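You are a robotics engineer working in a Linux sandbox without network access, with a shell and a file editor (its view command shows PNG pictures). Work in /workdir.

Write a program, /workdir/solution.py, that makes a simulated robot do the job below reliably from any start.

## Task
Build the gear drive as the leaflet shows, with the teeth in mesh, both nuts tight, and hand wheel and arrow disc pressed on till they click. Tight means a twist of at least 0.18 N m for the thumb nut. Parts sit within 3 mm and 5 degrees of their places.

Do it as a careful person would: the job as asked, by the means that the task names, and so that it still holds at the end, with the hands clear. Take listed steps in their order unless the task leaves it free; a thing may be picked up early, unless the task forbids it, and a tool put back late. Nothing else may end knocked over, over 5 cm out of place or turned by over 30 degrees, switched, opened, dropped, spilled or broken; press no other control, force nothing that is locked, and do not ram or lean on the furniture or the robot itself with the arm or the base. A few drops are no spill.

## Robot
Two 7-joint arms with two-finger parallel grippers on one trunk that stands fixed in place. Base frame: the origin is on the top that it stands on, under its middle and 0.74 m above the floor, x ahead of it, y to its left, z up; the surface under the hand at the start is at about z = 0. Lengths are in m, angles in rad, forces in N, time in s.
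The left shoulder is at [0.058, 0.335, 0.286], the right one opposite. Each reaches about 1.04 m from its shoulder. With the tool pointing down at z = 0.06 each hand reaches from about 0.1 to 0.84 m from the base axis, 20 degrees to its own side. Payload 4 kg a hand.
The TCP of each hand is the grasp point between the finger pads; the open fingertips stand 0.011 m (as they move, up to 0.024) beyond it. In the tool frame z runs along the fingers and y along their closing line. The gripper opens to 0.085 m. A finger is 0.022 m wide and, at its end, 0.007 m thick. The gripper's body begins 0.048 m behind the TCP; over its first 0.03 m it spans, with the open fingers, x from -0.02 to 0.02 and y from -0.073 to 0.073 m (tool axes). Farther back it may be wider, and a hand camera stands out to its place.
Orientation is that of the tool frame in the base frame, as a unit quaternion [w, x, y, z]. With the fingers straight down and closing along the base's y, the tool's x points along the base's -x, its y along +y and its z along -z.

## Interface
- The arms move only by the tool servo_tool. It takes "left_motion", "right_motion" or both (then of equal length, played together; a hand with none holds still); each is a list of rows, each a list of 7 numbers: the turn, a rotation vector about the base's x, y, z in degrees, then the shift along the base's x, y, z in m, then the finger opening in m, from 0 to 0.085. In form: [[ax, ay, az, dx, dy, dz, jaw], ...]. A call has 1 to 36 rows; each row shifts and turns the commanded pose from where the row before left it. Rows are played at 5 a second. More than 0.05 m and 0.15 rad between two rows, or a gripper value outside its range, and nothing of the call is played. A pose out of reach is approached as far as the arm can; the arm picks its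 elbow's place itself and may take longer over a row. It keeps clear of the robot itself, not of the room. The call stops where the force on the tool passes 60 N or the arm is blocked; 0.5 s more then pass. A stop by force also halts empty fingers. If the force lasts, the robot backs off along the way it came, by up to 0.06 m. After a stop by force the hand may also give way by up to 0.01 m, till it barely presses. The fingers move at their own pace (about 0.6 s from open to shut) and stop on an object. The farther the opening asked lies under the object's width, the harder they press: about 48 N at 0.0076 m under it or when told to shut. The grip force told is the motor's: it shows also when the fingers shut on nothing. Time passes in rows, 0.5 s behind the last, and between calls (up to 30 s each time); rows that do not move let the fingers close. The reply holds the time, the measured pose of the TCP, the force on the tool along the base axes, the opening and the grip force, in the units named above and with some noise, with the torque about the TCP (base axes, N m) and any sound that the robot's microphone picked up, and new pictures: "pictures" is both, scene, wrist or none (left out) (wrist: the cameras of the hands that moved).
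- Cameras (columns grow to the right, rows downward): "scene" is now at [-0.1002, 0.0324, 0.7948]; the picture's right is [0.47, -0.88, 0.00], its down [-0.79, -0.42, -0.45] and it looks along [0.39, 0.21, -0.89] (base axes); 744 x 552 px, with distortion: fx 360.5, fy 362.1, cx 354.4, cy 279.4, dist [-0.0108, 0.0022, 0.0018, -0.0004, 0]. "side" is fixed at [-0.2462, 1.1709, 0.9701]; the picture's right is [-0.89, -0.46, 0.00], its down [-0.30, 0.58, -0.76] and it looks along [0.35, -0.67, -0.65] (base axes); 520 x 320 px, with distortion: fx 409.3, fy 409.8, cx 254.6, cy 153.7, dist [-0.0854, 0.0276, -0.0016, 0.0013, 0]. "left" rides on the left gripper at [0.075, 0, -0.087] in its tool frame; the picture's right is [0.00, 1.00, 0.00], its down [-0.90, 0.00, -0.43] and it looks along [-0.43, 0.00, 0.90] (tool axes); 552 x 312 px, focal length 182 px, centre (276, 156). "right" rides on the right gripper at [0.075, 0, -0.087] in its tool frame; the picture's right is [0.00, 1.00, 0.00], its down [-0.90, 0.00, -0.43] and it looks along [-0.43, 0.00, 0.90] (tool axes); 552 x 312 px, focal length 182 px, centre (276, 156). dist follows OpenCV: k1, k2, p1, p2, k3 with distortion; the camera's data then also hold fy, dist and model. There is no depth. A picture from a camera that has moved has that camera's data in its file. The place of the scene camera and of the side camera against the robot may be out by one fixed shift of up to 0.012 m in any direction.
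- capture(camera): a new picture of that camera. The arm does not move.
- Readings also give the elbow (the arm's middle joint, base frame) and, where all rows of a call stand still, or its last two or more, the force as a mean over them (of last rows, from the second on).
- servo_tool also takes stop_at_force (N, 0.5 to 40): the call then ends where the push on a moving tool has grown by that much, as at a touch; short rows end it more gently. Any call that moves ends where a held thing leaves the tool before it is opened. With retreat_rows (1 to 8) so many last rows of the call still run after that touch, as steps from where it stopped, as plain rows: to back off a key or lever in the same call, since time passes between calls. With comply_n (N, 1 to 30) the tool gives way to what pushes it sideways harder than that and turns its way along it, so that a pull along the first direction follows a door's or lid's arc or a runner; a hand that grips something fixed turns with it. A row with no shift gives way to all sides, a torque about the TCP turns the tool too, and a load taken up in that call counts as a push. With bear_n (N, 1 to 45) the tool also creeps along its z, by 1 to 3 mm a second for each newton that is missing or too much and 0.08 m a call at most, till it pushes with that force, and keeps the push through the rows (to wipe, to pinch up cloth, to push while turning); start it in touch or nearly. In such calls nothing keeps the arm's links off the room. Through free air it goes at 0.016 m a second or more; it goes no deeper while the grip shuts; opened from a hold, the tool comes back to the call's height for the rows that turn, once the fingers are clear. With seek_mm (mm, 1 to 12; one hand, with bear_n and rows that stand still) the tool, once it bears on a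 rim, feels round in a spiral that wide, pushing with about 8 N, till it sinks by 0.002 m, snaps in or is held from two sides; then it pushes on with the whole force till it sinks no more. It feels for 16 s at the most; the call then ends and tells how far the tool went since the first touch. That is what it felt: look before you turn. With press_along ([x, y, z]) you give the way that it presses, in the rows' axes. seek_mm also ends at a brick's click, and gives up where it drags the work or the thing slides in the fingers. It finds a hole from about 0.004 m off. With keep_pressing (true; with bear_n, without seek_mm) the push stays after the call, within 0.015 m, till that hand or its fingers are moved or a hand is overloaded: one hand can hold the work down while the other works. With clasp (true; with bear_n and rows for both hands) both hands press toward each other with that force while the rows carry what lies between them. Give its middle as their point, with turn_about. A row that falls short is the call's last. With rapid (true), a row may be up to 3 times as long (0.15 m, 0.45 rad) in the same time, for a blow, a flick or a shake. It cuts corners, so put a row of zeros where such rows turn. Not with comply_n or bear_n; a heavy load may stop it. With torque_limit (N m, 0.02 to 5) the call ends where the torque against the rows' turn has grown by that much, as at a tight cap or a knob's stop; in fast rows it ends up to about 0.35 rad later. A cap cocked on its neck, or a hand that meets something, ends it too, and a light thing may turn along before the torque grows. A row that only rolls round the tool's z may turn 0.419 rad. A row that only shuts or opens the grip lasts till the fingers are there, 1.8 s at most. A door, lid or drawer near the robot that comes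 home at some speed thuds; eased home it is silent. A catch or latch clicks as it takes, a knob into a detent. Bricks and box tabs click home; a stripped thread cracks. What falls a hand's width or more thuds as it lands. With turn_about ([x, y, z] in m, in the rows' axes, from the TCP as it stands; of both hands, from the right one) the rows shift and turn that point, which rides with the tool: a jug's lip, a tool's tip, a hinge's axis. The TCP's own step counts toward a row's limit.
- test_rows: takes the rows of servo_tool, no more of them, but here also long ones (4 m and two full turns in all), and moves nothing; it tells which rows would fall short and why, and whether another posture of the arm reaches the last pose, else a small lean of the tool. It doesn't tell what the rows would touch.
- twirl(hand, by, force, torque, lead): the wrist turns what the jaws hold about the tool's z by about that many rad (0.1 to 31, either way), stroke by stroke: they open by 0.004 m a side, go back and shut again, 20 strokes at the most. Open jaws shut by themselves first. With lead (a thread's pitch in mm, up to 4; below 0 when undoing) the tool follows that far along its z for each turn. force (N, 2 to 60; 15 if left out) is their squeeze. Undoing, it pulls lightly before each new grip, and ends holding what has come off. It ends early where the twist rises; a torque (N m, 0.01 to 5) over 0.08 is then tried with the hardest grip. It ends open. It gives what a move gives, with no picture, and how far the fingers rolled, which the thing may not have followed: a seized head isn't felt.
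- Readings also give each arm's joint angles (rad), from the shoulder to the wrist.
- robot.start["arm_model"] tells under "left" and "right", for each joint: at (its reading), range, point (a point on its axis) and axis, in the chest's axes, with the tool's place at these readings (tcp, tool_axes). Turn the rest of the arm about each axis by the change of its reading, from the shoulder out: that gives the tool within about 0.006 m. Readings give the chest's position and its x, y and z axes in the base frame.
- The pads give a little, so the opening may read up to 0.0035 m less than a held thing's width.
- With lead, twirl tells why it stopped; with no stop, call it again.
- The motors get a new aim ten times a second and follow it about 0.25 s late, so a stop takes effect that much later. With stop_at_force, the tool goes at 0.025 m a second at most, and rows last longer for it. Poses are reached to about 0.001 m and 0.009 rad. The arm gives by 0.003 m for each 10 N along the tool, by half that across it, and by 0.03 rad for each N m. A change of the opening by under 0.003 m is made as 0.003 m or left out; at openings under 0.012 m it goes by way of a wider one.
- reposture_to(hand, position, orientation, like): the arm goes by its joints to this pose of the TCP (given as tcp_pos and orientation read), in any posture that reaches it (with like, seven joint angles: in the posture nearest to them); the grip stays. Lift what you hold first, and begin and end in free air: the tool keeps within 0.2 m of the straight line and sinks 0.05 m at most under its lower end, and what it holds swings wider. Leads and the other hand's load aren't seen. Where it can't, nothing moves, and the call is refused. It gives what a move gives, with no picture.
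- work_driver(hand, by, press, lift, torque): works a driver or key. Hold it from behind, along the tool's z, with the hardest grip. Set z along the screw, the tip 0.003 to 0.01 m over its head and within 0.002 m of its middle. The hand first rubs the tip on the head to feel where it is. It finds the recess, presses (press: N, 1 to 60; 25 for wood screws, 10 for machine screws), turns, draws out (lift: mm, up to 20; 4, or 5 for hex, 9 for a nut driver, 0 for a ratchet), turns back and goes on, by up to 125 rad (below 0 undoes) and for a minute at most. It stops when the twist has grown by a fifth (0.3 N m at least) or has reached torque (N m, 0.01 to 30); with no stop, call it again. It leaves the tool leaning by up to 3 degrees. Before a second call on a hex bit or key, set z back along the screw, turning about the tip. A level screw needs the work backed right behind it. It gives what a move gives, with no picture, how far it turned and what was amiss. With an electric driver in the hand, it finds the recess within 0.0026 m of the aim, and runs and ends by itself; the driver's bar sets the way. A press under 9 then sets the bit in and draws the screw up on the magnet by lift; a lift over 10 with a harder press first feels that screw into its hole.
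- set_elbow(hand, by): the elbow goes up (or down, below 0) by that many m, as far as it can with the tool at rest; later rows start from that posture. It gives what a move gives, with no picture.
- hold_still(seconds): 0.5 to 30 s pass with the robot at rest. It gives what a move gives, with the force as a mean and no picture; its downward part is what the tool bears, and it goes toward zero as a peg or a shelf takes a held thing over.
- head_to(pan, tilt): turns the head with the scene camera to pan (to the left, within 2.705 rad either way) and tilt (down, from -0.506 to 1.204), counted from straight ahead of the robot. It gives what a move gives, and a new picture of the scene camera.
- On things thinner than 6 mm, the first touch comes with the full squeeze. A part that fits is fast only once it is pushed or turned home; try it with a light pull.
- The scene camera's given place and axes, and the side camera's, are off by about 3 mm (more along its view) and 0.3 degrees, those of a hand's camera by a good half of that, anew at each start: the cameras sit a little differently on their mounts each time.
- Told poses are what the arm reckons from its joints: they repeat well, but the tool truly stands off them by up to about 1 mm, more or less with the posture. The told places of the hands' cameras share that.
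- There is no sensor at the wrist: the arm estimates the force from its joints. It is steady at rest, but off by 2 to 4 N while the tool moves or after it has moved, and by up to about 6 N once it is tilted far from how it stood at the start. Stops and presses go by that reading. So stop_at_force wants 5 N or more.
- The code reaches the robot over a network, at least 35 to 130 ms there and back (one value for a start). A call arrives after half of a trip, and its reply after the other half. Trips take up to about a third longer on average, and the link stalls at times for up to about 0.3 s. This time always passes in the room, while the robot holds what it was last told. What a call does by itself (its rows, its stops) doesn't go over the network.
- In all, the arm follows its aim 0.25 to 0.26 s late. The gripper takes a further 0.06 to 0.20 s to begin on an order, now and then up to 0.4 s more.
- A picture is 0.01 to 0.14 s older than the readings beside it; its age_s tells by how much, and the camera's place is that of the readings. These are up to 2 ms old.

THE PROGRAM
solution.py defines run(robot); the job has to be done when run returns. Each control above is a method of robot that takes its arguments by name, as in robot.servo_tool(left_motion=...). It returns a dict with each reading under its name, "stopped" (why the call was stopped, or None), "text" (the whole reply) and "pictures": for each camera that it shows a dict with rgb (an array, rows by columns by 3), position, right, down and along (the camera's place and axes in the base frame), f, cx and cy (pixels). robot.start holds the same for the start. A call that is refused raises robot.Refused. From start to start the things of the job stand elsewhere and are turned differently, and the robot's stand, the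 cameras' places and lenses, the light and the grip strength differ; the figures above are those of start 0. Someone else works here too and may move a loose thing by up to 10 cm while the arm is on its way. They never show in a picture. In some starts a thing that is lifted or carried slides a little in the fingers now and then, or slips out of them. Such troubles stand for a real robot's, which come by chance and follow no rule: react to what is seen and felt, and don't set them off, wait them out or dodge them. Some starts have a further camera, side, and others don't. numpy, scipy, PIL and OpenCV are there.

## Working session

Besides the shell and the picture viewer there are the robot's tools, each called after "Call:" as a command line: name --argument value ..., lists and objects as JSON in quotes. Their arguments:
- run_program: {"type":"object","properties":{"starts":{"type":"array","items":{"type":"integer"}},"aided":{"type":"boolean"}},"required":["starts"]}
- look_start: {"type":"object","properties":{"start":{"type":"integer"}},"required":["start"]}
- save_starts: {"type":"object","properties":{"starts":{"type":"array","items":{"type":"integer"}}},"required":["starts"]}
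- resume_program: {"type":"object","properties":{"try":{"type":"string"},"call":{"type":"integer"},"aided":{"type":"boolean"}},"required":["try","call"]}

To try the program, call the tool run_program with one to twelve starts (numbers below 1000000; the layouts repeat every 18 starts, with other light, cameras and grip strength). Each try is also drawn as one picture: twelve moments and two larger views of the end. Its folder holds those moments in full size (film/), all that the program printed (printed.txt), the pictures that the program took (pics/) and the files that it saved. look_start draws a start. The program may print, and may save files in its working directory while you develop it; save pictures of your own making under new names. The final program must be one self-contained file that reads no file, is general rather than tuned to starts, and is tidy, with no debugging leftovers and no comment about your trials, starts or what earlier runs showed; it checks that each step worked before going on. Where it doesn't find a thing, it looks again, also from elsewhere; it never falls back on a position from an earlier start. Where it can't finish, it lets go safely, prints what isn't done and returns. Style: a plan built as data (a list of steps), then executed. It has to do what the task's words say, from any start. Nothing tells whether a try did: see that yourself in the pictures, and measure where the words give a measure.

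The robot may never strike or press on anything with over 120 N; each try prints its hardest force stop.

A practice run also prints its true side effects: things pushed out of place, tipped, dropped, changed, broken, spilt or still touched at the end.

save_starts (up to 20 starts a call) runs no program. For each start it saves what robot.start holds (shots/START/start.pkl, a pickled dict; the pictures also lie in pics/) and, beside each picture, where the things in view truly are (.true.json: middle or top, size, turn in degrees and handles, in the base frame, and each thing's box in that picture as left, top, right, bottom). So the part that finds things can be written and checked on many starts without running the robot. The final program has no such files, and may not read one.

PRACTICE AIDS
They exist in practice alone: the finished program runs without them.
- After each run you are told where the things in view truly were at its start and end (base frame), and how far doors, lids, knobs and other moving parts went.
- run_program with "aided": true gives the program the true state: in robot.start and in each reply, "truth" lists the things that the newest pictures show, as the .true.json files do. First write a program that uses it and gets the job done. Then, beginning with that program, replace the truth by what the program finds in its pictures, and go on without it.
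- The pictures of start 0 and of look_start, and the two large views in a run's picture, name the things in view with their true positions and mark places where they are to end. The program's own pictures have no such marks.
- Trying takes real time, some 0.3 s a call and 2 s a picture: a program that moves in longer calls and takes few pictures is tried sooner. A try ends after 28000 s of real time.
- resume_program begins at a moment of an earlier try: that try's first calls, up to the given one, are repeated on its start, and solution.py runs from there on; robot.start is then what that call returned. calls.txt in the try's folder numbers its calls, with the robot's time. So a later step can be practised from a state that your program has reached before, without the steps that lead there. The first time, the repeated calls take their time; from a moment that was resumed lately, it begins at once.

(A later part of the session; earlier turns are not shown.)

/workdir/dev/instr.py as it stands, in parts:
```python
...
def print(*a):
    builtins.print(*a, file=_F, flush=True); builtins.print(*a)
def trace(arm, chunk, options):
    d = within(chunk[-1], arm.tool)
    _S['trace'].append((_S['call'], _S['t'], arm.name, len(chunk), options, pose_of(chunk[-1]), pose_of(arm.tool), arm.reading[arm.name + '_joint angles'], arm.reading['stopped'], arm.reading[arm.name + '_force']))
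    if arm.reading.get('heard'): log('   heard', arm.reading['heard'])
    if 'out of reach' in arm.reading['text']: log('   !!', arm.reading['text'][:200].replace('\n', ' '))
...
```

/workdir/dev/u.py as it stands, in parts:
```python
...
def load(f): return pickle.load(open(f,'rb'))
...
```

```bash
cd /workdir && sed -n 1,400p dev/src/40_job.py
```

```text
# ---------------------------------------------------------------- the job

class Table:
    """What the pictures have shown of the top: where it is bare, and where the leaflet stands."""

    def __init__(self, scene):
        self.patch = Patch((0.3, 0), 0.9, 5 * MM)
        self.bare = np.zeros(self.patch.xy.shape[:2], bool)
        self.leaflet = find_leaflet(scene)

    def add(self, view):
        wood, seen = (view.flatten(view.shows(*colours), self.patch, 0) > 0.5 for colours in (["wood"], view.colours))
        seen &= length(self.patch.xy - view.eye[:2]) < 1.5 * view.eye[2]
        self.bare = np.where(seen, wood, self.bare)

    def is_leaflet(self, place):
        """Whether what seems to lie at a place would be on the leaflet."""
        x, y, _ = within(self.leaflet, place)[:3, 3]
        return x > -6 * MM and abs(y) < LEAFLET[1]

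    def room(self, arm, poses):
        """How far the arm stays from the leaflet at each pose, up to what is ample."""
        _, centres, radii = arm.postures(poses)
        x, y, z = np.moveaxis(carry(np.linalg.inv(self.leaflet), centres), -1, 0)
        depth, side, top = LEAFLET
        gaps = np.max([z * np.sin(LEAN) - x * np.cos(LEAN), x - depth, np.abs(y) - side - 0.015, z - top], 0)
        return np.minimum((gaps - radii).min(1), AMPLE)

    def clutter(self, arm, poses):
        """How much of the hand and arm, behind the fingers, hangs low over other things at each pose."""
        _, centres, radii = arm.postures(poses)
        over = self.patch.read(self.patch.distance(~self.bare), centres) < radii
        behind = length(centres - poses[:, None, :3]) > 0.08
        return (np.maximum(TALLEST - centres[..., 2] + radii, 0) * (over & behind)).max(1) / 0.01

    def is_clear(self, arm, route):
        room = self.room(arm, route)
        return room.min() > min(room[0], room[-1]) - 3 * MM


class Job:
    """Carries out the steps, and keeps track of what lies where."""

    def __init__(self, robot):
        self.robot, self.table = robot, Table(View(robot.start["pictures"]["scene"]))
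        self.sounds = set()             # what was heard since a part was last taken up
        self.turned = 0.0               # how far that part has been screwed down
        self.arms = [Arm(robot, "left", 1, self.sounds), Arm(robot, "right", -1, self.sounds)]
        self.out = list(self.arms)      # the arms that are not parked
        self.overview = []              # the views in which parts are sought
        self.close_ups = []             # views of single parts, which may show others too
        self.visited = []               # (part, point): where the overview no longer holds
        self.bed = None
        self.built = {}                 # mounting step: its part's frame in the bed's
        self.begin_step()

    def begin_step(self):
        self.hints = []                                 # where to look first for the step's part
        self.upset = False                              # whether it may have fallen over
        self.lost = False                               # whether it may have dropped onto the work
        self.bumps = np.zeros((0, 3))                   # where the fingers met something unseen
        self.hits = {}                                  # its sightings in each view
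        self.misses = 0                                 # looks that did not show the part
        self.tries = dict.fromkeys(self.arms, 0)

    def do(self, step):
        """Tries a step till it works. Tells whether it did."""
        self.begin_step()
        for attempt in range(ATTEMPTS):
            try:
                log("==", step)  #DEV
                self.free_hands(step)
                if attempt % 4 == 0:
                    self.hints = []                     # they may have led to something else
                elif self.lost:
                    self.hints.insert(0, self.bed)      # where it would be in the way
                if step.mounting not in (step, *self.built):
                    self.mount(step.mounting)
                getattr(self, step.action)(step)
                return True
            except Exception as why:
                if not isinstance(why, (Setback, self.robot.Refused)): print("UNEXPECTED", traceback.format_exc())  #DEV
                print(f"{step}: {why}")
        return False

    def free_hands(self, step):
        """Sets down what is still held, and takes note of what has slipped out."""
        for arm in self.out:
            arm.rise()
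            if arm.load and arm.width > arm.load.width - 4 * MM:
                self.set_aside(arm, step)
            elif arm.load:
                arm.load, self.lost, place = None, True, within(self.bed, arm.tool @ arm.grip)
                if length((place - step.seat())[:2, 3]) < 6 * MM:       # it may have fallen into place
                    self.built[step.mounting] = step.mounting.seat(yaw_of(place))

    def finish(self, step):
        """Puts down what is still held and takes the hands away."""
        for action in (lambda: self.free_hands(step), self.park):
            try:
                action()
            except Exception as why:
                print(f"clearing the hands: {why}")

    # ------------------------------------------------------------ getting about

    def park(self, but=None):
        for arm in [arm for arm in self.out if arm is not but]:
            azimuth = arm.side * np.array([70, 55, 85]) * DEG
            spots = np.c_[0.39 * np.cos(azimuth), 0.39 * np.sin(azimuth), [0.01] * 3] + arm.shoulder
            arm.jaw = arm.jaw if arm.load else OPEN
            poses = poses_that_put([0, 0, 0], spots, azimuth + np.pi, 0)
            if not any(arm.travel(pose, self.table.is_clear) for pose in poses):
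                arm.play(arm.line(frame(z=0.35 - arm.aim[2, 3]) @ arm.aim))
                arm.unwind(poses[0])
                log("   forced park", arm.name)  #DEV
            elif abs(arm.joints[2]) > 1:
                log("   unwinding", arm.name, arm.joints)  #DEV
                with suppress(self.robot.Refused):
                    arm.unwind(pose_of(arm.aim))
            self.out.remove(arm)

    def approach(self, arm, stops, costs, ends=None):
        """Takes the arm to the best of the stops from which it can go on to the end. Returns its index."""
        ends = stops if ends is None else ends
        room = np.minimum(self.table.room(arm, stops), self.table.room(arm, ends))
        costs = costs + 0.15 * np.abs(wrap(stops[:, 3] - pose_of(arm.aim)[3])) + ((AMPLE - room) / 0.012) ** 2
        possible = arm.reaches(stops) & arm.reaches(ends) & (room > 0)
        for afresh in (False, True) if possible.any() else ():
            if abs(arm.joints[2]) > 1:
                log("   elbow", arm.name, arm.joints)  #DEV
                arm.raise_elbow()
            self.park(but=None if afresh or abs(arm.joints[2]) > 1.5 else arm)
            self.out, left = [arm], possible.copy()
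            for _ in range(6):
                best = np.flatnonzero(left)[costs[left].argmin()]
                if arm.travel(stops[best], self.table.is_clear, [tool_frame(ends[best])]):
                    log("   at", arm.name, stops[best, :3] / MM, stops[best, 3:] / DEG, f"cost {costs[best]:.2f} room {room[best]:.3f}")  #DEV
                    return best
                left &= length(wrap(stops[:, 3:] - stops[best, 3:])) > 14 * DEG
                if not left.any():
                    break
        raise OutOfReach(f"the {arm.name} arm cannot get there")

    def look_at(self, arm, point, distance=0.225, slant=0.0, yaw=None):
        """A picture of a point from above, or from about `slant` off the vertical."""
        yaws, tilts, ray = combinations((yaw or 0) + YAWS, np.array([0, -25, -45, 20]) * DEG,
                                        np.array([2, 11, 20, 27]) * DEG)
        ahead = arm.mount[:3, 3] + distance * np.c_[-np.sin(ray), 0 * ray, np.cos(ray)]
        poses = poses_that_put(ahead, point, yaws, tilts)
        poses[:, 2] = np.maximum(poses[:, 2], TRAVEL - 0.015)
        costs = np.abs(ray + tilts - slant) / (15 * DEG) + np.abs(tilts) / (25 * DEG)
        self.approach(arm, poses, costs + (0 if yaw is None else 2 * np.abs(wrap(yaws - yaw))))
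        view = arm.look()
        if not arm.load:
            self.table.add(view)
        return view

    # ------------------------------------------------------------ finding things

    def survey(self):
        self.park()
        scene = View(self.robot.capture(camera="scene")["pictures"]["scene"])
        self.overview, self.close_ups, self.visited = [*(arm.look() for arm in self.arms), scene], [], []
        self.table.leaflet = find_leaflet(scene)
        for view in self.overview:
            self.table.add(view)

    def wider_looks(self):
        """Widens the overview step by step. Yields how alike a thing must look to be worth a visit."""
        yield 0.6
        self.overview, self.close_ups = self.overview + self.close_ups, []
        yield 0.6
        self.survey()
        yield 0.55
        for arm, (x, y) in itertools.product(self.arms, [(0.15, 0.55), (0.4, 0.5), (0.38, 0.15), (0.15, 0.15)]):
            with suppress(OutOfReach):
                self.overview.append(self.look_at(arm, [x, arm.side * y, 0], distance=0.36))
                yield 0.6
        yield from [0.35] * 2

    def leads(self, part):
        """Places where the part may lie, the likeliest first."""
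        while self.hints and part is not BED:
            yield self.hints.pop(0)
        for least in self.wider_looks():
            keys = {view: (view, part, self.upset, self.lost) for view in self.overview}
            for view, key in keys.items():
                if key not in self.hits:
                    self.hits[key] = list(self.sightings(view, part, *view.field()))
            hits = sorted((hit for key in keys.values() for hit in self.hits[key]), key=lambda hit: -hit[0])
            log("   hits", least, [(round(s, 2), *np.int32(p[:2, 3] / MM).tolist()) for s, p in hits[:5]])  #DEV
            fresh = (place for likeness, place in hits if likeness > least
                     and not any(kind is part and length(xy - place[:2, 3]) < 0.03 for kind, xy in self.visited))
            yield from itertools.islice(fresh, 3)

    def sightings(self, view, part, centre, reach):
        """(likeness, frame) for what looks like the loose part, and more so than like another."""
        work = [] if part is BED else self.work()
        alike = [(shape, place) for shape, place in [(WORDS, self.bed), *work]
                 if shape.colour in (part.colour, *PASSES_FOR.get(part.colour, []))]
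        view.mark_work(work)
        taken = view.covered([(PINS, self.bed), *alike] if self.lost and work else work)
        rivals = {step.part for step in PLAN
                  if step.mounting not in self.built and step.part.colour == part.colour == "black"}
        for likeness, place in scan(view, part, centre, reach, part.rests if self.upset else part.rests[:1]):
            middle = carry(place, [0, 0, part.height / 2])[:2]
            best_rival = max([score for other in rivals - {part} for score, at in spot(view, other, middle, 0.02)
                              if length(at[:2, 3] - middle) < max(0.016, other.radius)], default=0)
            if likeness > best_rival - 0.1 and view.read(taken, carry(place, [[[0, 0, 5 * MM]]])) < 0.5:
                astray = 0 if part is BED else max(0, apart(place, self.bed)[0] - 0.55)
                doubtful = likeness < best_rival or self.table.is_leaflet(place)
                yield float(likeness - 0.3 * doubtful - 2 * astray), place

    def assembly(self, bed):
        return [(step.part, bed @ place) for step, place in self.built.items()]

    def work(self):
        return [(BED, self.bed), *self.assembly(self.bed)]

    def assembly_points(self):
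        return np.vstack([carry(place, part.rims[part.rims[:, 6] < 0, :3][::2]) for part, place in self.work()])

    def onto_work(self, view, part, place):
        """A sighting that shows in front of the work, moved toward the camera till it rests on it."""
        ray = view.eye - carry(place, [0, 0, part.height / 2])
        places = frame(*np.outer(ray / ray[2], np.arange(0.065, 0, -0.5 * MM))) @ place
        under = carry(places, part.rims[::3, :3])
        under[..., 2] = part.lowest(places)[:, None] - MM
        borne = np.any([shape.contains(carry(np.linalg.inv(at), under)) for shape, at in self.work()], 0)
        return next(iter(places[borne.mean(1) > 0.3]), place)

    def find_bed(self, arm):
        """Finds the bed and which way round it lies."""
        for lead in itertools.chain([] if self.bed is None else [self.bed], self.leads(BED)):
            view = self.look_at(arm, lead[:3, 3], slant=11 * DEG, yaw=yaw_of(lead) + np.pi / 2)
            self.visited.append((BED, lead[:2, 3]))
            for place in [lead, *(hit[1] for hit in scan(view, BED, lead[:2, 3], 0.13))]:
                ways = [fit(BED, [view], way, UPRIGHT, self.assembly(way), (6, 4, 3, 2, 1.5))
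                        for way in (place, place @ frame(yaw=np.pi))]
                place, share = max(ways, key=lambda way: label_contrast(view, way[0]))
                log("   bed", place[:3, 3] / MM, yaw_of(place) / DEG, share, [label_contrast(view, way[0]) for way in ways])  #DEV
                if share > 0.35 and label_contrast(view, place) > 0.3:
                    return place, view
        raise Setback("the bed is nowhere to be seen")

    def calibrate(self, arm):
        """Looks at the bed from several sides, and works out both its place and the camera's."""
        if arm.bed is not None:
            return
        arm.correction, arm.jaw = np.eye(4), OPEN
        self.bed, first = self.find_bed(arm)
        bed, heading = self.bed @ frame(z=-self.bed[2, 3]), pose_of(first.tool)[3]
        views = [first] + [self.look_at(arm, carry(bed, [x, 0, 0]), 0.22, 20 * DEG, heading + turn)
                           for x, turn in ((-0.06, 0), (0.06, 0), (0.06, np.pi), (-0.06, np.pi))]

        def attempt(dx, dy):
            shift = within(bed, first.camera)[:2, :2] @ [dx, dy]
            guess = np.r_[dx, dy, 0, 0, 0, 0, shift, 0] * MM

            def as_seen(change):
                values = guess + change
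                moved = bed @ frame(values[6], values[7], 0, values[8])
                return [view.camera @ within(view.camera @ nudge(values), moved) for view in views]

            freedom = [2 * MM] * 3 + [0.05 * DEG] * 3 + [5 * MM, 5 * MM, 0.1]
            change, share = align(BED, views, as_seen, freedom, self.assembly(bed), (5, 4, 3, 2, 1.5, 1.5))
            return guess + change, share

        attempts = map(attempt, *combinations([-3, 0, 3], np.arange(-4.5, 5, 1.5)))
        values, share = max(attempts, key=lambda result: result[1])
        log("   calibrated", arm.name, values[:3] / MM, values[3:6] / DEG, f"share {share:.2f}")  #DEV
        if share < 0.35:
            raise Setback("the views of the bed disagree")
        arm.correction = nudge(values)
        self.bed = arm.bed = bed @ frame(values[6], values[7], 0, values[8])
        compare(BED, self.bed)  #DEV

    def check_bed(self, arm, view):
        """Makes sure that the bed still lies about where it was measured, and follows any creep."""
        others = self.assembly(arm.bed) + ([(arm.load, view.tool @ arm.grip)] if arm.load else [])
        place, share = fit(BED, [view], arm.bed, (MM, MM, 0, 0, 0, 0.01), others, (2, 1.5))
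        log("   bed check", within(arm.bed, place)[:2, 3] / MM, f"{yaw_of(within(arm.bed, place)) / DEG:.2f} share {share:.2f}")  #DEV
        moved = apart(place @ within(arm.bed, view.tool), view.tool)[0]
        if share < 0.25 or moved > 2 * MM:
            for each in self.arms:
                each.bed = None
            raise Setback("the bed has moved")
        self.bed = arm.bed = between(arm.bed, place, [0.4 if moved < MM else 0.8])[0]

    def recognise(self, view, part, lead):
        """The frame of the part that the view shows plainly and near a point, or None."""
        hits = [hit for hit in self.sightings(view, part, lead, 0.13) if hit[0] > 0.4]
        log("   near", [(round(s, 2), *np.int32(p[:3, 3] / MM).tolist()) for s, p in hits][::2])  #DEV
        while hits:
            likeness, nearest = min(hits, key=lambda hit: length(hit[1][:3, 3] - lead) - 0.3 * min(hit[0], 0.75))
            same = [self.onto_work(view, part, place) for _, place in hits if apart(place, nearest)[0] < part.radius]
            place, share = max((fit_any_spin(part, [view], place, LEVEL) for place in same[:2]), key=lambda r: r[1])
            shadow = part.lowest(place) > ON_WORK and likeness + 2 * share < 1.2
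            if share > (0.2 if self.upset else 0.3) and not shadow:
                return place
            hits = [hit for hit in hits if apart(hit[1], nearest)[0] >= part.radius]
        return None

    def find(self, step):
        """Finds the step's part. Returns the arm that looks down on it, its view and the part's frame."""
        part = step.part
        for place in self.leads(part):
            for _ in range(3):
                arm, lead = self.arm_to_fetch(step, place), place[:3, 3]
                self.visited.append((part, lead[:2]))
                try:
                    self.calibrate(arm)
                    arm.jaw = OPEN
                    side = yaw_of(place) + np.pi * (0.5 + self.misses) if part is BAR else 2.4 * self.misses or None
                    view = self.look_at(arm, lead, yaw=side)
                except OutOfReach:
                    self.tries[arm] += 1
                    break
                place = self.recognise(view, part, lead)
                if place is None:
                    self.misses += 1
                    break
                if length(place[:2, 3] - lead[:2]) < 0.03:
                    self.visited.append((part, place[:2, 3]))
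                    self.close_ups.append(view)
                    self.hints = [place]
                    return arm, view, place
        self.upset = self.lost = True
        raise Setback(f"the {part.name} is nowhere to be seen")

    # ------------------------------------------------------------ fetching and carrying

    def serves(self, arm, step):
        """Whether the arm can work at the step's place with its fingers straight down."""
        yaws, heights = combinations(yaw_of(self.bed) + np.array([0, np.pi]), [step.z + 25, step.entry + 45])
        points = carry(self.bed, np.c_[0 * heights + step.x, 0 * heights, heights] * MM)
        return arm.reaches(poses_that_put([0, 0, 0], points, yaws, 0)).reshape(2, 2).all(1).any()

    def arm_to_fetch(self, step, place):
        poses, costs = ways_to_take(step.part, place)

        def bother(arm):
            best = np.sort(np.where(arm.reaches(poses), costs, 20))[:len(costs) // 30 + 1]
            return best.mean() + 3 * (not self.serves(arm, step)) + 0.3 * (arm not in self.out) + 0.4 * self.tries[arm]

        return min(self.arms, key=bother)

    def awkwardness(self, arm, step, place, poses):
        """For each way to take the part, how badly it suits the way in which the part has to go on."""
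        holds, spins, costs = within(place, tool_frame(poses)), self.spins(step), []
        for spin in spins[::1 + len(spins) // 30]:
            ends = pose_of(self.bed @ frame(step.x * MM, 0, step.entry * MM, spin) @ holds)
            costs.append(np.where(arm.reaches(ends, 1.3), 4 * np.sin(ends[:, 3] - yaw_of(self.bed)) ** 2, 5))
        return np.min(costs, 0)

    def take(self, arm, step, view, place):
        """Takes up a part that the view shows from above. Tells whether it lay level."""
        part, views, level = step.part, [view], level_under(view, step.part, place)
        self.tries[arm] += 1
        if self.upset and part is not BAR:
            views.append(self.look_at(arm, place[:3, 3], 0.19, 40 * DEG))
            place = attitude(part, views, place, level)
            self.hints = [place]
        things, specks = surroundings(view, part, place)
        things = np.vstack([things, self.assembly_points()])
        if part is BAR and has_fallen(place):
            self.draw_clear(arm, part, place, things)
            raise Setback(f"the {part.name} stood on its edge")
        arm.jaw = opened = part.width + 14 * MM
        for _ in range(2):
            planned = place = resting_place(part, views, place, level)
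            poses, costs = ways_to_take(part, place)
            able = arm.reaches(poses)
            poses, costs = poses[able], costs[able] + self.table.clutter(arm, poses[able])
            costs += 0 if has_fallen(place) else self.awkwardness(arm, step, place, poses)
            crowded = [crowding(poses, points, part.width, opened) for points in (things, self.bumps, specks)]
            costs += np.dot([2, 0.3, 0.2], crowded)
            roomy = crowded[0] < 1 + self.tries[arm]
            if not roomy.any():
                self.tries[arm] += 8
                if self.lost and not has_fallen(place):
                    self.draw_clear(arm, part, place, things)
                raise OutOfReach(f"the {arm.name} hand has no room beside the {part.name}")
            pose = self.hover(arm, poses[roomy], costs[roomy])
            views.append(arm.look())
            again, share = fit(part, views[-1:], place, LEVEL)
            log("   again", within(place, again)[:2, 3] / MM, f"share {share:.2f}")  #DEV
            if share < (0.12 if self.lost else 0.25) or apart(again, place)[0] > 6 * MM:
                raise Setback(f"the {part.name} is not where it was")
            place = resting_place(part, views, place, level)
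            if lean_of(within(planned, place)) < 6 * DEG:
                break
        compare(part, place)  #DEV
        shift = carry(place, [0, 0, part.waist]) - carry(planned, [0, 0, part.waist])
        self.grasp(arm, part, place, frame(*shift) @ tool_frame(pose))
        return lean_of(place) < 6 * DEG

    def draw_clear(self, arm, part, place, things):
        """Lays the shut fingertips on a part and draws it away from what is nearest. One on its edge tips over."""
```

```bash
cd /workdir && sed -n 400,720p dev/src/40_job.py; cat dev/dropbar.py dev/resume.py
```

```text
        """Lays the shut fingertips on a part and draws it away from what is nearest. One on its edge tips over."""
        middle, arm.jaw = carry(place, [0, 0, part.height / 2]), 0.0
        top = np.r_[middle[:2], 2 * middle[2] - part.lowest(place)]
        gaps = (top - things) * [1, 1, 0]
        away = gaps[length(gaps) < length(gaps).min() + 8 * MM].mean(0)
        away = unit((away @ place[:3, 2]) * place[:3, 2] if has_fallen(place) else away)
        poses = poses_that_put([0, 0, fingertip(0)], top, YAWS, 0)
        self.hover(arm, poses, crowding(poses, things, 0, 0))
        if arm.lower(arm.tips - part.lowest(place), 7):
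            arm.play(arm.line(frame(*0.02 * away) @ arm.aim, 3 * MM), bear_n=8)
        log("   drawn", away, arm.tips / MM)  #DEV

    def take_back(self, arm, part, place):
        """Takes a part off its shaft again."""
        arm.jaw = part.width + 10 * MM
        poses, costs = ways_to_take(part, place)
        costs += 2 * crowding(poses, self.assembly_points(), part.width, arm.jaw)
        self.grasp(arm, part, place, tool_frame(self.hover(arm, poses, costs)))

    def hover(self, arm, poses, costs):
        """Stops a little short of the best of the poses that the arm can get to. Returns that pose."""
        stops = poses_that_put([0, 0, 0.035], poses[:, :3], poses[:, 3], poses[:, 4])
        return poses[self.approach(arm, stops, costs, poses)]

    def grasp(self, arm, part, place, goal):
        """Goes on to the goal, shuts the fingers on the part, sees how it sits in them and lifts it."""
        opened, self.upset = arm.jaw, True
        for force in (7, 9):
            if not arm.play(arm.line(goal, 3 * MM), stop_at_force=force) or apart(arm.tool, goal)[0] < 2 * MM:
                break
        else:
            tips = combinations([-0.011, 0, 0.011], np.array([-1, 1]) * (opened / 2 + 3 * MM), [fingertip(opened)])
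            self.bumps = np.vstack([self.bumps, carry(arm.tool, tips.T)])
            raise Setback(f"the fingers met something beside the {part.name}")
        arm.set_jaw(part.width - 10 * MM)
        if abs(arm.width - part.width) > 2.5 * MM:
            arm.set_jaw(opened)
            raise Setback(f"the fingers did not close on the {part.name}")
        view = arm.look()
        grip = within(view.tool, place)
        grip[1, 3] = 0
        held, _ = fit(part, [view], view.tool @ grip, IN_HAND, reaches=(3, 2, 1.5))
        arm.load, arm.grip = part, within(view.tool, held)
        self.sounds.clear()
        self.turned = 0.0
        log("   grip", grip[:3, 3] / MM, arm.grip[:3, 3] / MM, f"w {arm.width}")  #DEV
        self.carry_on(arm, arm.rise)

    def carry_on(self, arm, move):
        """Makes a move with a load, and notes where to look for it should it have been lost."""
        try:
            return move()
        finally:
            self.hints = [frame(*arm.tool[:2, 3], 0, yaw_of(arm.tool @ arm.grip))]

    def check_grip(self, arm, view):
        """Makes sure that the load is still held, and measures how far it has slid along the fingers."""
        part, expected = arm.load, view.tool @ arm.grip
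        held, share = fit(part, [view], expected, IN_HAND, reaches=(3, 2, 1.5))
        slid, slid_share = max((fit(part, [view], view.tool @ frame(z=by * MM) @ arm.grip, ON_AXIS, reaches=(2, 1.5))
                                for by in range(-10, 11, 2)), key=lambda result: result[1])
        log("   grip check", (within(view.tool, held) - arm.grip)[:3, 3] / MM, f"{apart(held, expected)[1] / DEG:.1f} w {arm.width} share {share:.2f} slid", (within(view.tool, slid) - arm.grip)[:3, 3] / MM, f"{slid_share:.2f}")  #DEV
        compare(part, expected)  #DEV
        if slid_share > share + 0.1 * (apart(held, expected)[0] < MM) and apart(slid, expected)[0] > 1.5 * MM:
            expected, held, share = slid, slid, slid_share
        if abs(arm.width - part.width) > 2.5 * MM or share < 0.25 or apart(held, expected)[0] > 2 * MM:
            raise Setback(f"the {part.name} has slipped in the fingers")
        trust = 1 if apart(held, expected)[1] > 2 * DEG else 0.5
        arm.grip = within(view.tool, between(expected, held, [trust])[0])

    def set_aside(self, arm, step):
        """Stands the load on a bare spot, from where an arm can take it straight to its place."""
        patch, part = self.table.patch, arm.load
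        room = patch.distance(~self.table.bare)
        nearby = np.where(length(patch.xy - self.bed[:2, 3]) < 0.4, room, -1)[::5, ::5]
        spots = patch.xy[::5, ::5][nearby >= min(0.04, 0.7 * nearby.max())]
        index, spins = combinations(range(len(spots)), YAWS)
        points = np.c_[spots[index.astype(int)], 0 * spins]
        ends = arm.poses_to_stand(points, spins)
        ends[:, 2] -= part.lowest(tool_frame(ends[0]) @ arm.grip)
        straight = poses_that_put([0, 0, 0.025], points, spins, 0)
        handy = np.max([each.reaches(straight).reshape(-1, len(YAWS)).mean(1) * (1 if self.serves(each, step) else 0.5)
                        for each in self.arms], 0)
        margin = patch.read(room, carry(tool_frame(ends) @ arm.grip, part.rims[::5, :3])).min(1)
        costs = (10 * (1 - handy[index.astype(int)]) + 20 * (margin < 0.025) - 30 * np.minimum(margin, 0.06)
                 + 2 * length(points - self.bed[:3, 3]) + length(points - arm.aim[:3, 3])
                 + 3 * self.table.clutter(arm, ends))
        stops = ends + [0, 0, 0.035, 0, 0]
        for _ in range(4):
            point = points[self.carry_on(arm, lambda: self.approach(arm, stops, costs, ends))]
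            view, near = arm.look(), Patch(point, part.width / 2 + 0.015, MM)
            foreign = ~view.shows("wood") & ~view.covered([(part, view.tool @ arm.grip)])
            if not near.grow(view.flatten(foreign, near, 0) > 0.5, -5 * MM).any():
                break
            costs += 50 * (length(points - point) < 0.08)
        for force in (6, 8):
            arm.lower(min(arm.foot + 4 * MM, arm.tips - 0.5 * MM), force)
            if min(arm.foot, arm.tips) < 8 * MM:
                break
        self.hints = [frame(*point, yaw_of(arm.tool @ arm.grip))]
        arm.let_go()
        arm.rise()

    # ------------------------------------------------------------ the steps

    def mount(self, step):
        """Puts a part on its shaft, peg or stud, and sees that it sits there."""
        if step not in self.built:
            self.deliver(step)
        arm = max(self.arms, key=lambda arm: 2 * (arm in self.out) + self.serves(arm, step))
        place = self.inspect(arm, step)
        askew = step.part in (WHEEL, DISC) and abs(yaw_of(place)) > 3 * DEG
        if askew or place[2, 3] > (step.z + 3) * MM:
            self.take_back(arm, step.part, arm.bed @ place)
            del self.built[step]
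            self.carry_on(arm, lambda: self.slide_on(arm, step))
            raise Setback(f"the {step.part.name} did not sit right and was put on again")
        self.built[step] = step.seat(yaw_of(place))

    def deliver(self, step):
        """Fetches a part and slides it on, by way of the table if it needs another grip or the other hand."""
        if self.bed is None:
            self.bed = next(self.leads(BED), None)
            if self.bed is None:
                raise Setback("the bed is nowhere to be seen")
        for _ in range(5):
            arm, view, place = self.find(step)
            with suppress(OutOfReach):
                if self.take(arm, step, view, place):
                    return self.carry_on(arm, lambda: self.slide_on(arm, step))
            log("   another way")  #DEV
            self.free_hands(step)
        raise Setback(f"no arm can bring the {step.part.name} to its place")

    def spins(self, step):
        """The turns against the bed at which a part may go on."""
        if step.meshes:
            driver = next(place for done, place in self.built.items() if done.part is step.meshes)
            return -yaw_of(driver) * SMALL / LARGE + np.arange(LARGE) * TURN / LARGE
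        return np.arange(0, TURN - 0.01, step.part.symmetry if step.part.symmetry >= np.pi else 6 * DEG)

    def slide_on(self, arm, step):
        """Brings the load over its place, lowers it as far as the fingertips may go and lets go."""
        part, spins = step.part, yaw_of(arm.bed) + self.spins(step)
        above = np.array([step.x, 0, step.entry + 10]) * MM
        stops = arm.poses_to_stand(carry(arm.bed, above), spins)
        ends = stops - [0, 0, above[2] - step.z * MM, 0, 0]
        costs = 3 * crowding(ends, self.assembly_points(), part.width, part.width + 10 * MM)
        roomy = costs < 5
        costs += np.abs(np.sin(stops[:, 3] - yaw_of(arm.bed)))
        spin = spins[roomy][self.approach(arm, stops[roomy], costs[roomy], ends[roomy])]
        for dx, dy in GROPING:
            view = arm.look()
            self.check_grip(arm, view)
            self.check_bed(arm, view)
            pose = arm.poses_to_stand(carry(arm.bed, above), [spin])[0]
            pose[:3] += carry(frame(yaw=pose[3]), [dx * MM, dy * MM, 0])
            arm.glide(arm.line(tool_frame(pose)))
            bottom = step.z * MM + max(-5 * MM, arm.foot - arm.tips)
            if bottom > (step.z + 5 if step.meshes else step.entry - 4) * MM:
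                raise Setback(f"the {part.name} has slid too far up the fingers")
            for turn in (0, 4, -8, 12, 0) if step.meshes else (0, 0):
                arm.lower(arm.foot - bottom, 7)
                log("   lowered", f"gap {arm.foot / MM - step.z:.1f}", within(arm.bed, arm.tool @ arm.grip)[:2, 3] / MM - [step.x, 0])  #DEV
                if arm.foot < max((step.z + 2.2) * MM, bottom + 1.5 * MM):
                    self.built[step] = step.seat(yaw_of(within(arm.bed, arm.tool @ arm.grip)))
                    return arm.let_go()
                if turn and arm.foot < (step.entry - 2) * MM:
                    held = arm.aim @ arm.grip
                    arm.play(arm.line(held @ frame(z=2 * MM, yaw=turn * DEG) @ np.linalg.inv(arm.grip)))
            arm.glide(arm.line(frame(z=above[2] - arm.foot) @ arm.aim, 0.02))
        raise Setback(f"the {part.name} does not go down")

    def inspect(self, arm, step):
        """Looks for the part on its shaft, seated or not. Returns its frame in the bed's."""
        arm.rise()
        for slant in (None, 15 * DEG, 30 * DEG):
            self.calibrate(arm)
            seat = arm.bed @ self.built.get(step, step.seat())
            view = self.look_at(arm, seat[:3, 3], 0.2, slant) if slant else arm.look()
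            if slant:
                self.check_bed(arm, view)
            elif apart(view.tool, seat)[0] > TRAVEL:
                continue
            view.mark_work(self.work())
            fits = [fit(step.part, [view], seat @ frame(z=up * MM), ON_AXIS, reaches=(3, 2, 1.5))
                    for up in np.arange(0, step.entry - step.z + 1, 3)]
            place, share = max(fits, key=lambda found: found[1] - 0.1 * ((found[0] - seat)[2, 3] > 3 * MM))
            log("   inspect", within(seat, place)[:3, 3] / MM, f"{yaw_of(within(seat, place)) / DEG:.1f} share {share:.2f} {view.colour_share(step.part, place):.2f}")  #DEV
            compare(step.part, place)  #DEV
            if share > 0.2 and 2 * share + view.colour_share(step.part, place) > 1.2:
                return within(arm.bed, place)
        self.built.pop(step.mounting, None)
        self.upset = self.lost = True
        raise Setback(f"the {step.part.name} is not at its place")

    def confirm(self, arm, step):
        """Makes sure that the part is down on its seat."""
        if self.inspect(arm, step)[2, 3] > (step.z + 3) * MM:
            raise Setback(f"the {step.part.name} is not down on its seat")

    def nut_poses(self, bed, step, yaws, tilt):
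        """The tool poses that have the fingertips at the nut, as far as it has been run down."""
        height = (step.z + 3 + 11 * abs(np.sin(tilt))) * MM + max(0, 6 * MM - PITCH * self.turned / TURN)
        return poses_that_put([0, 0, fingertip(NUT.width)], carry(bed, [step.x * MM, 0, height]), yaws, tilt)

    def free_yaws(self, step, arm, tilt):
        """The longest run of yaws, in rising order, through which an arm can turn the nut."""
        yaws = np.arange(0, 2 * TURN, 6 * DEG)
        poses = self.nut_poses(self.bed, step, yaws, tilt)
        able = np.all([arm.reaches(poses + [0, 0, up, 0, 0]) for up in (-6 * MM, 0.03)], 0)
        able &= self.table.room(arm, poses) > 0.015
        runs = [run[able[run]] for run in np.split(np.arange(len(yaws)), np.flatnonzero(~able))]
        return yaws[max(runs, key=len)][:54]

    def reach_for_nut(self, step):
        """Puts the open fingers round the nut. Returns the arm, its tilt and the yaws between which it can turn."""
        def merit(way):
            arm, tilt = way
            return (len(self.free_yaws(step, arm, tilt)) * (1 - abs(tilt) if tilt else 4)
                    * (1 + 0.2 * (arm in self.out)) * 0.7 ** self.tries[arm])

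        arm, tilt = max(itertools.product(self.arms, np.arange(-20, 21, 10) * DEG), key=merit)
        self.tries[arm] += 1
        self.calibrate(arm)
        yaws, arm.jaw = self.free_yaws(step, arm, tilt), NUT.width + 10 * MM
        ends = self.nut_poses(arm.bed, step, yaws, tilt)
        off_middle = np.abs(np.arange(len(yaws)) - len(yaws) / 2) / 5
        yaw = yaws[self.approach(arm, ends + [0, 0, 0.03, 0, 0], off_middle, ends)]
        self.check_bed(arm, arm.look())
        if arm.play(arm.line(tool_frame(self.nut_poses(arm.bed, step, [yaw], tilt)[0]), 3 * MM), stop_at_force=9):
            raise Setback("the fingers met something beside the nut")

        def can_turn_to(end):
            poses = self.nut_poses(arm.bed, step, np.linspace(yaw, end + 0.1 * np.sign(end - yaw), 12), tilt)
            return self.table.room(arm, poses).min() > 0.01 and arm.can_follow(tool_frame(poses))

        limits = yaws[[-1, 0]] if tilt else yaw + arm.joints[6] + np.array([2.65, -2.65])
        start, end = (next(filter(can_turn_to, np.linspace(limit, yaw, 20)), yaw) for limit in limits)
        if start - end < 35 * DEG:
            raise OutOfReach(f"the {arm.name} arm has no room to turn the nut")
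        return arm, tilt, start, end

    def tighten(self, step):
        """Runs a nut down its stud, stroke by stroke, and pulls it tight."""
        arm, tilt, start, end = self.reach_for_nut(step)
        middle, opened = (start + end) / 2, arm.jaw

        def yaw():
            return middle + wrap(pose_of(arm.aim)[3] - middle)

        def bit_by_bit(angle):
            return np.linspace(0, angle, int(abs(angle) / (0.14 if tilt else 0.38)) + 2)

        def stroke(begin, angle, squeeze, **options):
            """Takes the nut, turns it and lets go. Returns the twist that it stood at the end."""
            first, *rest = tool_frame(self.nut_poses(arm.bed, step, yaw() + bit_by_bit(begin - yaw()), tilt))
            arm.glide([*arm.line(first), *rest])
            arm.set_jaw(NUT.width - squeeze)
            if not 0 < NUT.width + MM - arm.width < 2.7 * MM:
                arm.set_jaw(opened)
                self.inspect(arm, step)
                raise Setback("the fingers did not close on the nut")
            nut, turns = arm.aim @ frame(z=fingertip(NUT.width), pitch=tilt), bit_by_bit(angle)[1:]
            stopped = arm.play(nut @ frame(z=PITCH * turns / TURN, yaw=turns) @ within(nut, arm.aim), **options)
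            twist = arm.twist
            arm.set_jaw(opened)
            self.turned += begin - yaw()
            log("   stroke", f"{(begin - yaw()) / DEG:.0f}/{angle / DEG:.0f} twist {twist - arm.twist:.2f} turns {self.turned / TURN:.1f}", (arm.tool - arm.aim)[:3, 3] / MM, (stopped or "")[25:60])  #DEV
            return np.inf if stopped and options else twist - arm.twist

        # The grip is light till the nut resists, lest the bed turn along; the hard one goes by small angles.
        pulls = []
        for _ in range(80):
            if max(pulls[-3:], default=0) < 0.15:
                angle = min(start - end, max(5.8 * TURN - self.turned, 100 * DEG))
                if stroke(start, angle, 3 * MM, torque_limit=0.2) < 0.08 and self.turned < 8 * TURN:
                    continue
            pulls.append(stroke(start - len(pulls) % 5 * 6 * DEG, 6 * DEG, NUT.width))
            if pulls[-1] > TIGHT and max(pulls[-4:-1], default=0) > TIGHT:
                return self.confirm(arm, step)
        raise Setback("the nut does not come tight")

    def heard_click(self):
        return any("snap" in sound or "click" in sound for sound in self.sounds)

    def press(self, step):
        """Presses a part down with the fingertips till it clicks."""
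        arm = max(self.arms, key=lambda arm: 3 * self.serves(arm, step) + (arm in self.out) - 0.6 * self.tries[arm])
        self.tries[arm] += 1
        self.calibrate(arm)
        arm.jaw = step.part.width - 24 * MM
        yaws = yaw_of(arm.bed) + np.array([0, 180, 15, 195, -15, 165]) * DEG
        top = carry(arm.bed, [step.x * MM, 0, step.z * MM + step.part.prisms[0].high])
        ends = poses_that_put([0, 0, fingertip(arm.jaw)], top, yaws, 0)
        self.approach(arm, ends + [0, 0, 0.008, 0, 0], np.arange(6) // 2, ends)
        for force in (25, 32, 40):
            arm.lower(0.025, force)
            log("   pressed", force, f"{(arm.tool[2, 3] - ends[0, 2]) / MM:.1f}", arm.reading[arm.name + "_force"], self.sounds)  #DEV
            if self.heard_click():
                break
        else:
            arm.play([arm.aim] * 10, bear_n=45)
        self.confirm(arm, step)
        if not self.heard_click():
            raise Setback(f"the {step.part.name} did not click")


def run(robot):
    job, steps = Job(robot), list(PLAN)
    while steps and job.do(steps[0]):
        steps.pop(0)
    job.finish((steps or PLAN)[0])
    print("Not done: " + "; ".join(map(str, steps)) if steps else "The gear drive is built.")

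# ---- DEV: lets the bar tumble, for practice
_slide = Job.slide_on
_D = {'left': 4}
ATTEMPTS = 20
def _drop(job, arm, step):
    rng = _D['rng']; part = step.part
    if part is BAR and _D['left']:
        _D['left'] -= 1
        if rng.random() < 0.4:
            yaws = yaw_of(arm.tool @ arm.grip) + rng.uniform(-0.6, 0.6) + np.array([0, np.pi])
            stops = arm.poses_to_stand(carry(arm.bed, [0, 0, 0.1]), yaws)
            stops[:, 2] = TRAVEL
            stops[:, :2] += rng.random() * (arm.aim[:2, 3] - stops[:, :2])
            job.approach(arm, stops, 0 * stops[:, 0])
        home = arm.aim; roll = rng.choice([-1, 1]) * rng.uniform(10, 50) * DEG
        arm.play(arm.line(home @ nudge([0, 0, 0, roll, rng.uniform(-0.12, 0.12), 0])))
        log('#### DROP', within(arm.bed, arm.tool @ arm.grip)[:3, 3] / MM, f'roll {roll / DEG:.0f}')
        arm.set_jaw(OPEN); arm.play(arm.line(home)); arm.look()
        for t in _S['truth']:
            if part.name in t['name']: log('#### lies', np.array(t['centre']) / MM, 'tilt', t['tilt'], t['foot_top_z'])
        arm.set_jaw(part.width - 10 * MM)
        raise Setback('practice drop')
    return _slide(job, arm, step)
Job.slide_on = _drop
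def _run(robot):
    _D['rng'] = np.random.default_rng(int(abs(robot.start['pictures']['scene']['f']) * 1000))
    job = Job(robot)
    print(all(job.do(step) for step in PLAN[:8])); job.finish(PLAN[7])

# ---- DEV: goes on after a drop, with what is built taken from the truth
def _run(robot):
    pics = {}; T = {}
    for c in ('left', 'right', 'scene'):
        d = robot.capture(camera=c); pics[c] = d['pictures'][c]
        T.update({(t['name'], round(t['centre'][0], 2), round(t['centre'][1], 2)): t for t in d['truth']})
    robot.start = dict(robot.hold_still(seconds=0.5), pictures=pics)
    job = Job(robot); b = [t for t in T.values() if 'bed' in t['name']][0]
    job.bed = frame(*b['centre'][:2], 0, b['yaw'] * DEG); steps = list(PLAN)
    while True:
        s = steps[0]
        t = [t for t in T.values() if s.part.name in t['name'] and length(carry(np.linalg.inv(job.bed), t['centre'])[:2] - [s.x * MM, 0]) < 4 * MM]
        if not t and s.part not in (SHORT, TALL): break
        job.built[s.mounting] = s.seat(t[0]['yaw'] * DEG - yaw_of(job.bed) if t else 0); steps.pop(0)
    begin = job.begin_step
    def begin_step(): begin(); job.upset = job.lost = True
    job.begin_step = begin_step; job.survey()
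    print(steps[0], job.do(steps[0])); job.finish(steps[0])
```

```bash
cd /workdir && for s in 337 328; do echo "=========== $s"; awk '/#### DROP/{f=1} f' runs/039_start$s/log.txt | cut -c1-170 | grep -v "test_rows\|hits\|leaflet" | tail -42; done; ls runs/039_start337 | head -20
```

```text
=========== 337
[ 1276 c505 p113]    resting level 0.0 flat 0.85 free 0.86 lean 1.1 [-0.   0.1 -0. ]
[ 1287 c508 p113]    at left [211.8  28.2  58.7] [180.   0.] cost 5.66 room 0.035
[ 1287 c509 p114]    again [ 0.  -0.2] share 0.81
[ 1287 c509 p114]    resting level 0.0 flat 0.83 free 0.83 lean 0.2 [-0.1  0.   0.1]
[ 1287 c509 p114]    vs truth [-0.2  0.  -0.2] spin -0.0 lean 0/0 foot 0.0
mount the bridge bar at +0 mm: the fingers met something beside the bridge bar
[ 1292 c511 p114] == mount the bridge bar at +0 mm
[ 1305 c516 p114]    at right [318.6 -95.4 137.3] [2237.2    0. ] cost 0.22 room 0.035
[ 1305 c517 p115]    near []
[ 1315 c519 p115]    at right [256.1 -39.2 137.3] [2430.    0.] cost 0.57 room 0.035
[ 1315 c520 p116]    near [(0.92, 256, 28, 0)]
[ 1315 c520 p116]    resting level 0.0 flat 0.85 free 0.84 lean 1.0 [ 0.  -0.1 -0. ]
[ 1315 c520 p116]    elbow right [0.113, 0.819, -1.386, 2.047, 0.922, 1.119, -0.365]
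[ 1329 c524 p116]    at right [255.9  27.8  58.8] [180.   0.] cost 4.55 room 0.035
[ 1329 c525 p117]    again [0.6 0.2] share 0.82
[ 1329 c525 p117]    resting level 0.0 flat 0.79 free 0.79 lean 0.4 [ 0.1 -0.  -0.1]
[ 1329 c525 p117]    vs truth [-0.9 -0.  -0.2] spin 0.1 lean 0/0 foot 0.0
mount the bridge bar at +0 mm: the fingers did not close on the bridge bar
[ 1336 c529 p117] == mount the bridge bar at +0 mm
[ 1341 c532 p117]    at right [ 287.4 -226.4  137.3] [2417.2    0. ] cost 0.34 room 0.035
[ 1341 c533 p118]    near []
[ 1350 c535 p118]    at right [256.5  95.2 137.3] [2610.    0.] cost 0.57 room 0.035
[ 1350 c536 p119]    near [(0.92, 258, 30, 0)]
[ 1350 c536 p119]    resting level 0.0 flat 0.86 free 0.86 lean 0.7 [-0.   0.1  0. ]
[ 1362 c539 p119]    at right [257.6  30.7  58.9] [179.9   0. ] cost 9.25 room 0.035
[ 1362 c540 p120]    again [0.  0.3] share 0.85
[ 1362 c540 p120]    resting level 0.0 flat 0.83 free 0.83 lean 0.1 [-0.  0.  0.]
[ 1362 c540 p120]    vs truth [-0.4 -0.1 -0. ] spin -0.1 lean 0/0 foot 0.0
mount the bridge bar at +0 mm: the fingers met something beside the bridge bar
[ 1366 c542 p120] == mount the bridge bar at +0 mm
[ 1381 c547 p120]    at left [318.5 -94.7 137.2] [2597.2    0. ] cost 0.59 room 0.035
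[ 1381 c548 p121]    near []
[ 1391 c550 p121]    at left [257.1 -37.2 137.2] [2789.9    0. ] cost 0.57 room 0.035
[ 1391 c551 p122]    near [(0.92, 257, 30, 0)]
[ 1391 c551 p122]    resting level 0.0 flat 0.85 free 0.85 lean 0.4 [ 0. -0. -0.]
[ 1408 c555 p122]    at left [242.5  30.9  58.7] [-0.3  0. ] cost 8.24 room 0.035
[ 1408 c556 p123]    again [ 0.1 -0.2] share 0.87
[ 1408 c556 p123]    resting level 0.0 flat 0.85 free 0.85 lean 0.0 [0. 0. 0.]
[ 1408 c556 p123]    vs truth [-0.5 -0.3 -0.1] spin -0.2 lean 0/0 foot 0.0
mount the bridge bar at +0 mm: the fingers met something beside the bridge bar
False
[ 1422 c561 p123] real 2441 s, cpu 496 s
=========== 328
[ 1138 c461 p110]    near [(0.85, 315, -75, 0)]
[ 1138 c461 p110]    resting level 0.0 flat 0.86 free 0.86 lean 0.5 [ 0.  -0.  -0.1]
[ 1149 c464 p110]    at left [359.6 -71.3  58.9] [183.   0.] cost 12.09 room 0.035
[ 1149 c465 p111]    again [0.3 0.1] share 0.83
[ 1149 c465 p111]    resting level 0.0 flat 0.83 free 0.85 lean 0.3 [ 0.1 -0.  -0. ]
[ 1149 c465 p111]    vs truth [-0.1 -0.6 -0.3] spin -0.0 lean 0/0 foot 0.0
mount the bridge bar at +0 mm: the fingers met something beside the bridge bar
[ 1153 c467 p111] == mount the bridge bar at +0 mm
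[ 1168 c472 p111]    at right [241.4  57.7 137.7] [2032.    0.] cost 0.45 room 0.035
[ 1168 c473 p112]    near []
[ 1177 c475 p112]    at right [311.9  -5.9 137.7] [2253.    0.] cost 0.50 room 0.035
[ 1177 c476 p113]    near [(0.9, 314, -73, 0)]
[ 1177 c476 p113]    resting level 0.0 flat 0.82 free 0.82 lean 5.2 [ 0.  -0.3  0.4]
[ 1188 c479 p113]    at right [360.2 -71.2  59.5] [183.1   0. ] cost 11.89 room 0.035
[ 1188 c480 p114]    again [0.3 0.3] share 0.78
[ 1188 c480 p114]    resting level 0.0 flat 0.79 free 0.80 lean 4.2 [ 0.1 -0.3  0.2]
[ 1188 c480 p114]    vs truth [ 0.3 -0.5 -0.1] spin 0.1 lean 0/0 foot 0.0
mount the bridge bar at +0 mm: the fingers met something beside the bridge bar
[ 1192 c482 p114] == mount the bridge bar at +0 mm
[ 1201 c485 p114]    at right [340.2 148.  137.7] [2554.    0.] cost 1.15 room 0.035
[ 1201 c486 p115]    near []
[ 1209 c488 p115]    at right [ 318.2 -141.3  137.7] [2433.1    0. ] cost 0.45 room 0.035
[ 1209 c489 p116]    near [(0.9, 315, -73, 0)]
[ 1209 c489 p116]    resting level 0.0 flat 0.83 free 0.83 lean 1.3 [-0.1 -0.1 -0. ]
[ 1220 c492 p116]    at right [359.9 -70.9  59.2] [3.1 0. ] cost 12.33 room 0.035
[ 1220 c493 p117]    again [ 0.2 -0.4] share 0.82
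[ 1220 c493 p117]    resting level 0.0 flat 0.78 free 0.78 lean 0.5 [ 0.1 -0.   0.1]
[ 1220 c493 p117]    vs truth [ 0.1 -0.5 -0.3] spin 0.0 lean 0/0 foot 0.0
mount the bridge bar at +0 mm: the fingers met something beside the bridge bar
[ 1225 c495 p117] == mount the bridge bar at +0 mm
[ 1240 c500 p117]    at left [241.8  57.4 137.7] [2392.    0.] cost 0.18 room 0.035
[ 1240 c501 p118]    near []
[ 1249 c503 p118]    at left [311.6  -5.6 137.7] [2613.1    0. ] cost 0.50 room 0.035
[ 1249 c504 p119]    near [(0.88, 314, -73, 0)]
[ 1249 c504 p119]    resting level 0.0 flat 0.86 free 0.86 lean 0.5 [ 0.   0.  -0.1]
[ 1260 c507 p119]    at left [359.6 -71.3  59. ] [183.   0.] cost 12.37 room 0.035
[ 1260 c508 p120]    again [0.4 0.3] share 0.85
[ 1260 c508 p120]    resting level 0.0 flat 0.82 free 0.83 lean 0.3 [ 0.1  0.  -0. ]
[ 1260 c508 p120]    vs truth [-0.2 -0.5 -0.4] spin 0.0 lean 0/0 foot 0.0
mount the bridge bar at +0 mm: the fingers met something beside the bridge bar
False
[ 1273 c513 p120] real 2344 s, cpu 469 s
calls.txt
film
film.png
log.txt
pics
printed.txt
solution.py
trace.pkl
v001.pkl
v002.pkl
v003.pkl
v004.pkl
v005.pkl
v006.pkl
v007.pkl
v008.pkl
v009.pkl
v010.pkl
v011.pkl
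v012.pkl
```

```bash
cd /workdir && cat dev/rv.py | head -40; python - <<'E'
import pickle, numpy as np
np.set_printoptions(precision=1, suppress=True, linewidth=200)
tr = pickle.load(open('runs/039_start337/trace.pkl','rb'))
print(type(tr), type(tr[0]), tr[0].keys() if isinstance(tr[0],dict) else len(tr[0]))
E
```

```text
import sys,glob,pickle
sys.path.insert(0,'/workdir/dev')
from u import tile
exec(''.join(open(f).read() for f in sorted(glob.glob('/workdir/dev/src/*.py'))))
np.set_printoptions(precision=2, suppress=True, linewidth=200)
VERB=False
def log(*a):
    if VERB: print(*a)
def compare(*a): pass
PARTS={s.name:s for s in (BED,SHORT,TALL,RED,YELLOW,GREEN,BLUE,BAR,NUT,WHEEL,DISC)}
def rundir(run): return f'/workdir/runs/{run}'
def rv(run,n):
    d=pickle.load(open(f'{rundir(run)}/v{n:03d}.pkl','rb'))
    v=View(d['pic'],d.get('corr',np.eye(4)),d.get('wood',(0.21,-0.28,0) if d['arm'] else (-1,1,0))); v.d=d; v.raw=d['pic']['rgb']
    if d['arm']:
        v.tool=d['tool']; m=np.zeros(v.hidden.shape,np.uint8)
        for b in gripper_blocks(d['width']): cv2.fillConvexPoly(m,cv2.convexHull(np.int32(v.project(carry(v.tool,b)).round())),1)
        v.hidden=m>0
    return v
def truth(v,part): return [frame(*t['centre'][:2],t['foot_top_z'][0],t['yaw']*DEG) for t in v.d['truth'] if part.name in t['name']]
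def overlay(v,shape,place,size=300,others=(),pad=10):
    P,W=shape.edges(carry(np.linalg.inv(place),v.eye),v.focal[0]); P=carry(place,P); q=v.project(P)
    ok=v.read(~v.covered(others),P[None])[0]>0.9
    qq=q[ok] if ok.sum()>3 else q
    c=(qq.min(0)+qq.max(0))/2; r=(qq.max(0)-qq.min(0)).max()/2+pad; s=size/2/r
    im=cv2.warpAffine(np.uint8(255*(v.raw[...,::-1]/255)**0.7),np.array([[s,0,size/2-s*c[0]],[0,s,size/2-s*c[1]]]),(size,size),flags=cv2.INTER_CUBIC)
    for a in q[ok]: cv2.circle(im,tuple(np.int32(((a-c)*s+size/2)*16)),14,(255,0,255),-1,cv2.LINE_AA,4)
    return im
import re
def step_parts(run):
    """picture number -> part of the current step"""
    out={}; cur=None
    for l in open(rundir(run)+'/log.txt'):
        m=re.match(r'\[ *\d+ c\d+ p(\d+)\] == \w+ the (.*) at',l)
        if m: out[int(m[1])+1]=PARTS[m[2]]
    res={}
    for n in range(1,len(glob.glob(rundir(run)+'/v*.pkl'))+1):
        cur=out.get(n,cur); res[n]=cur
    return res
def tagged(run,tag):
<class 'list'> <class 'tuple'> 10
```

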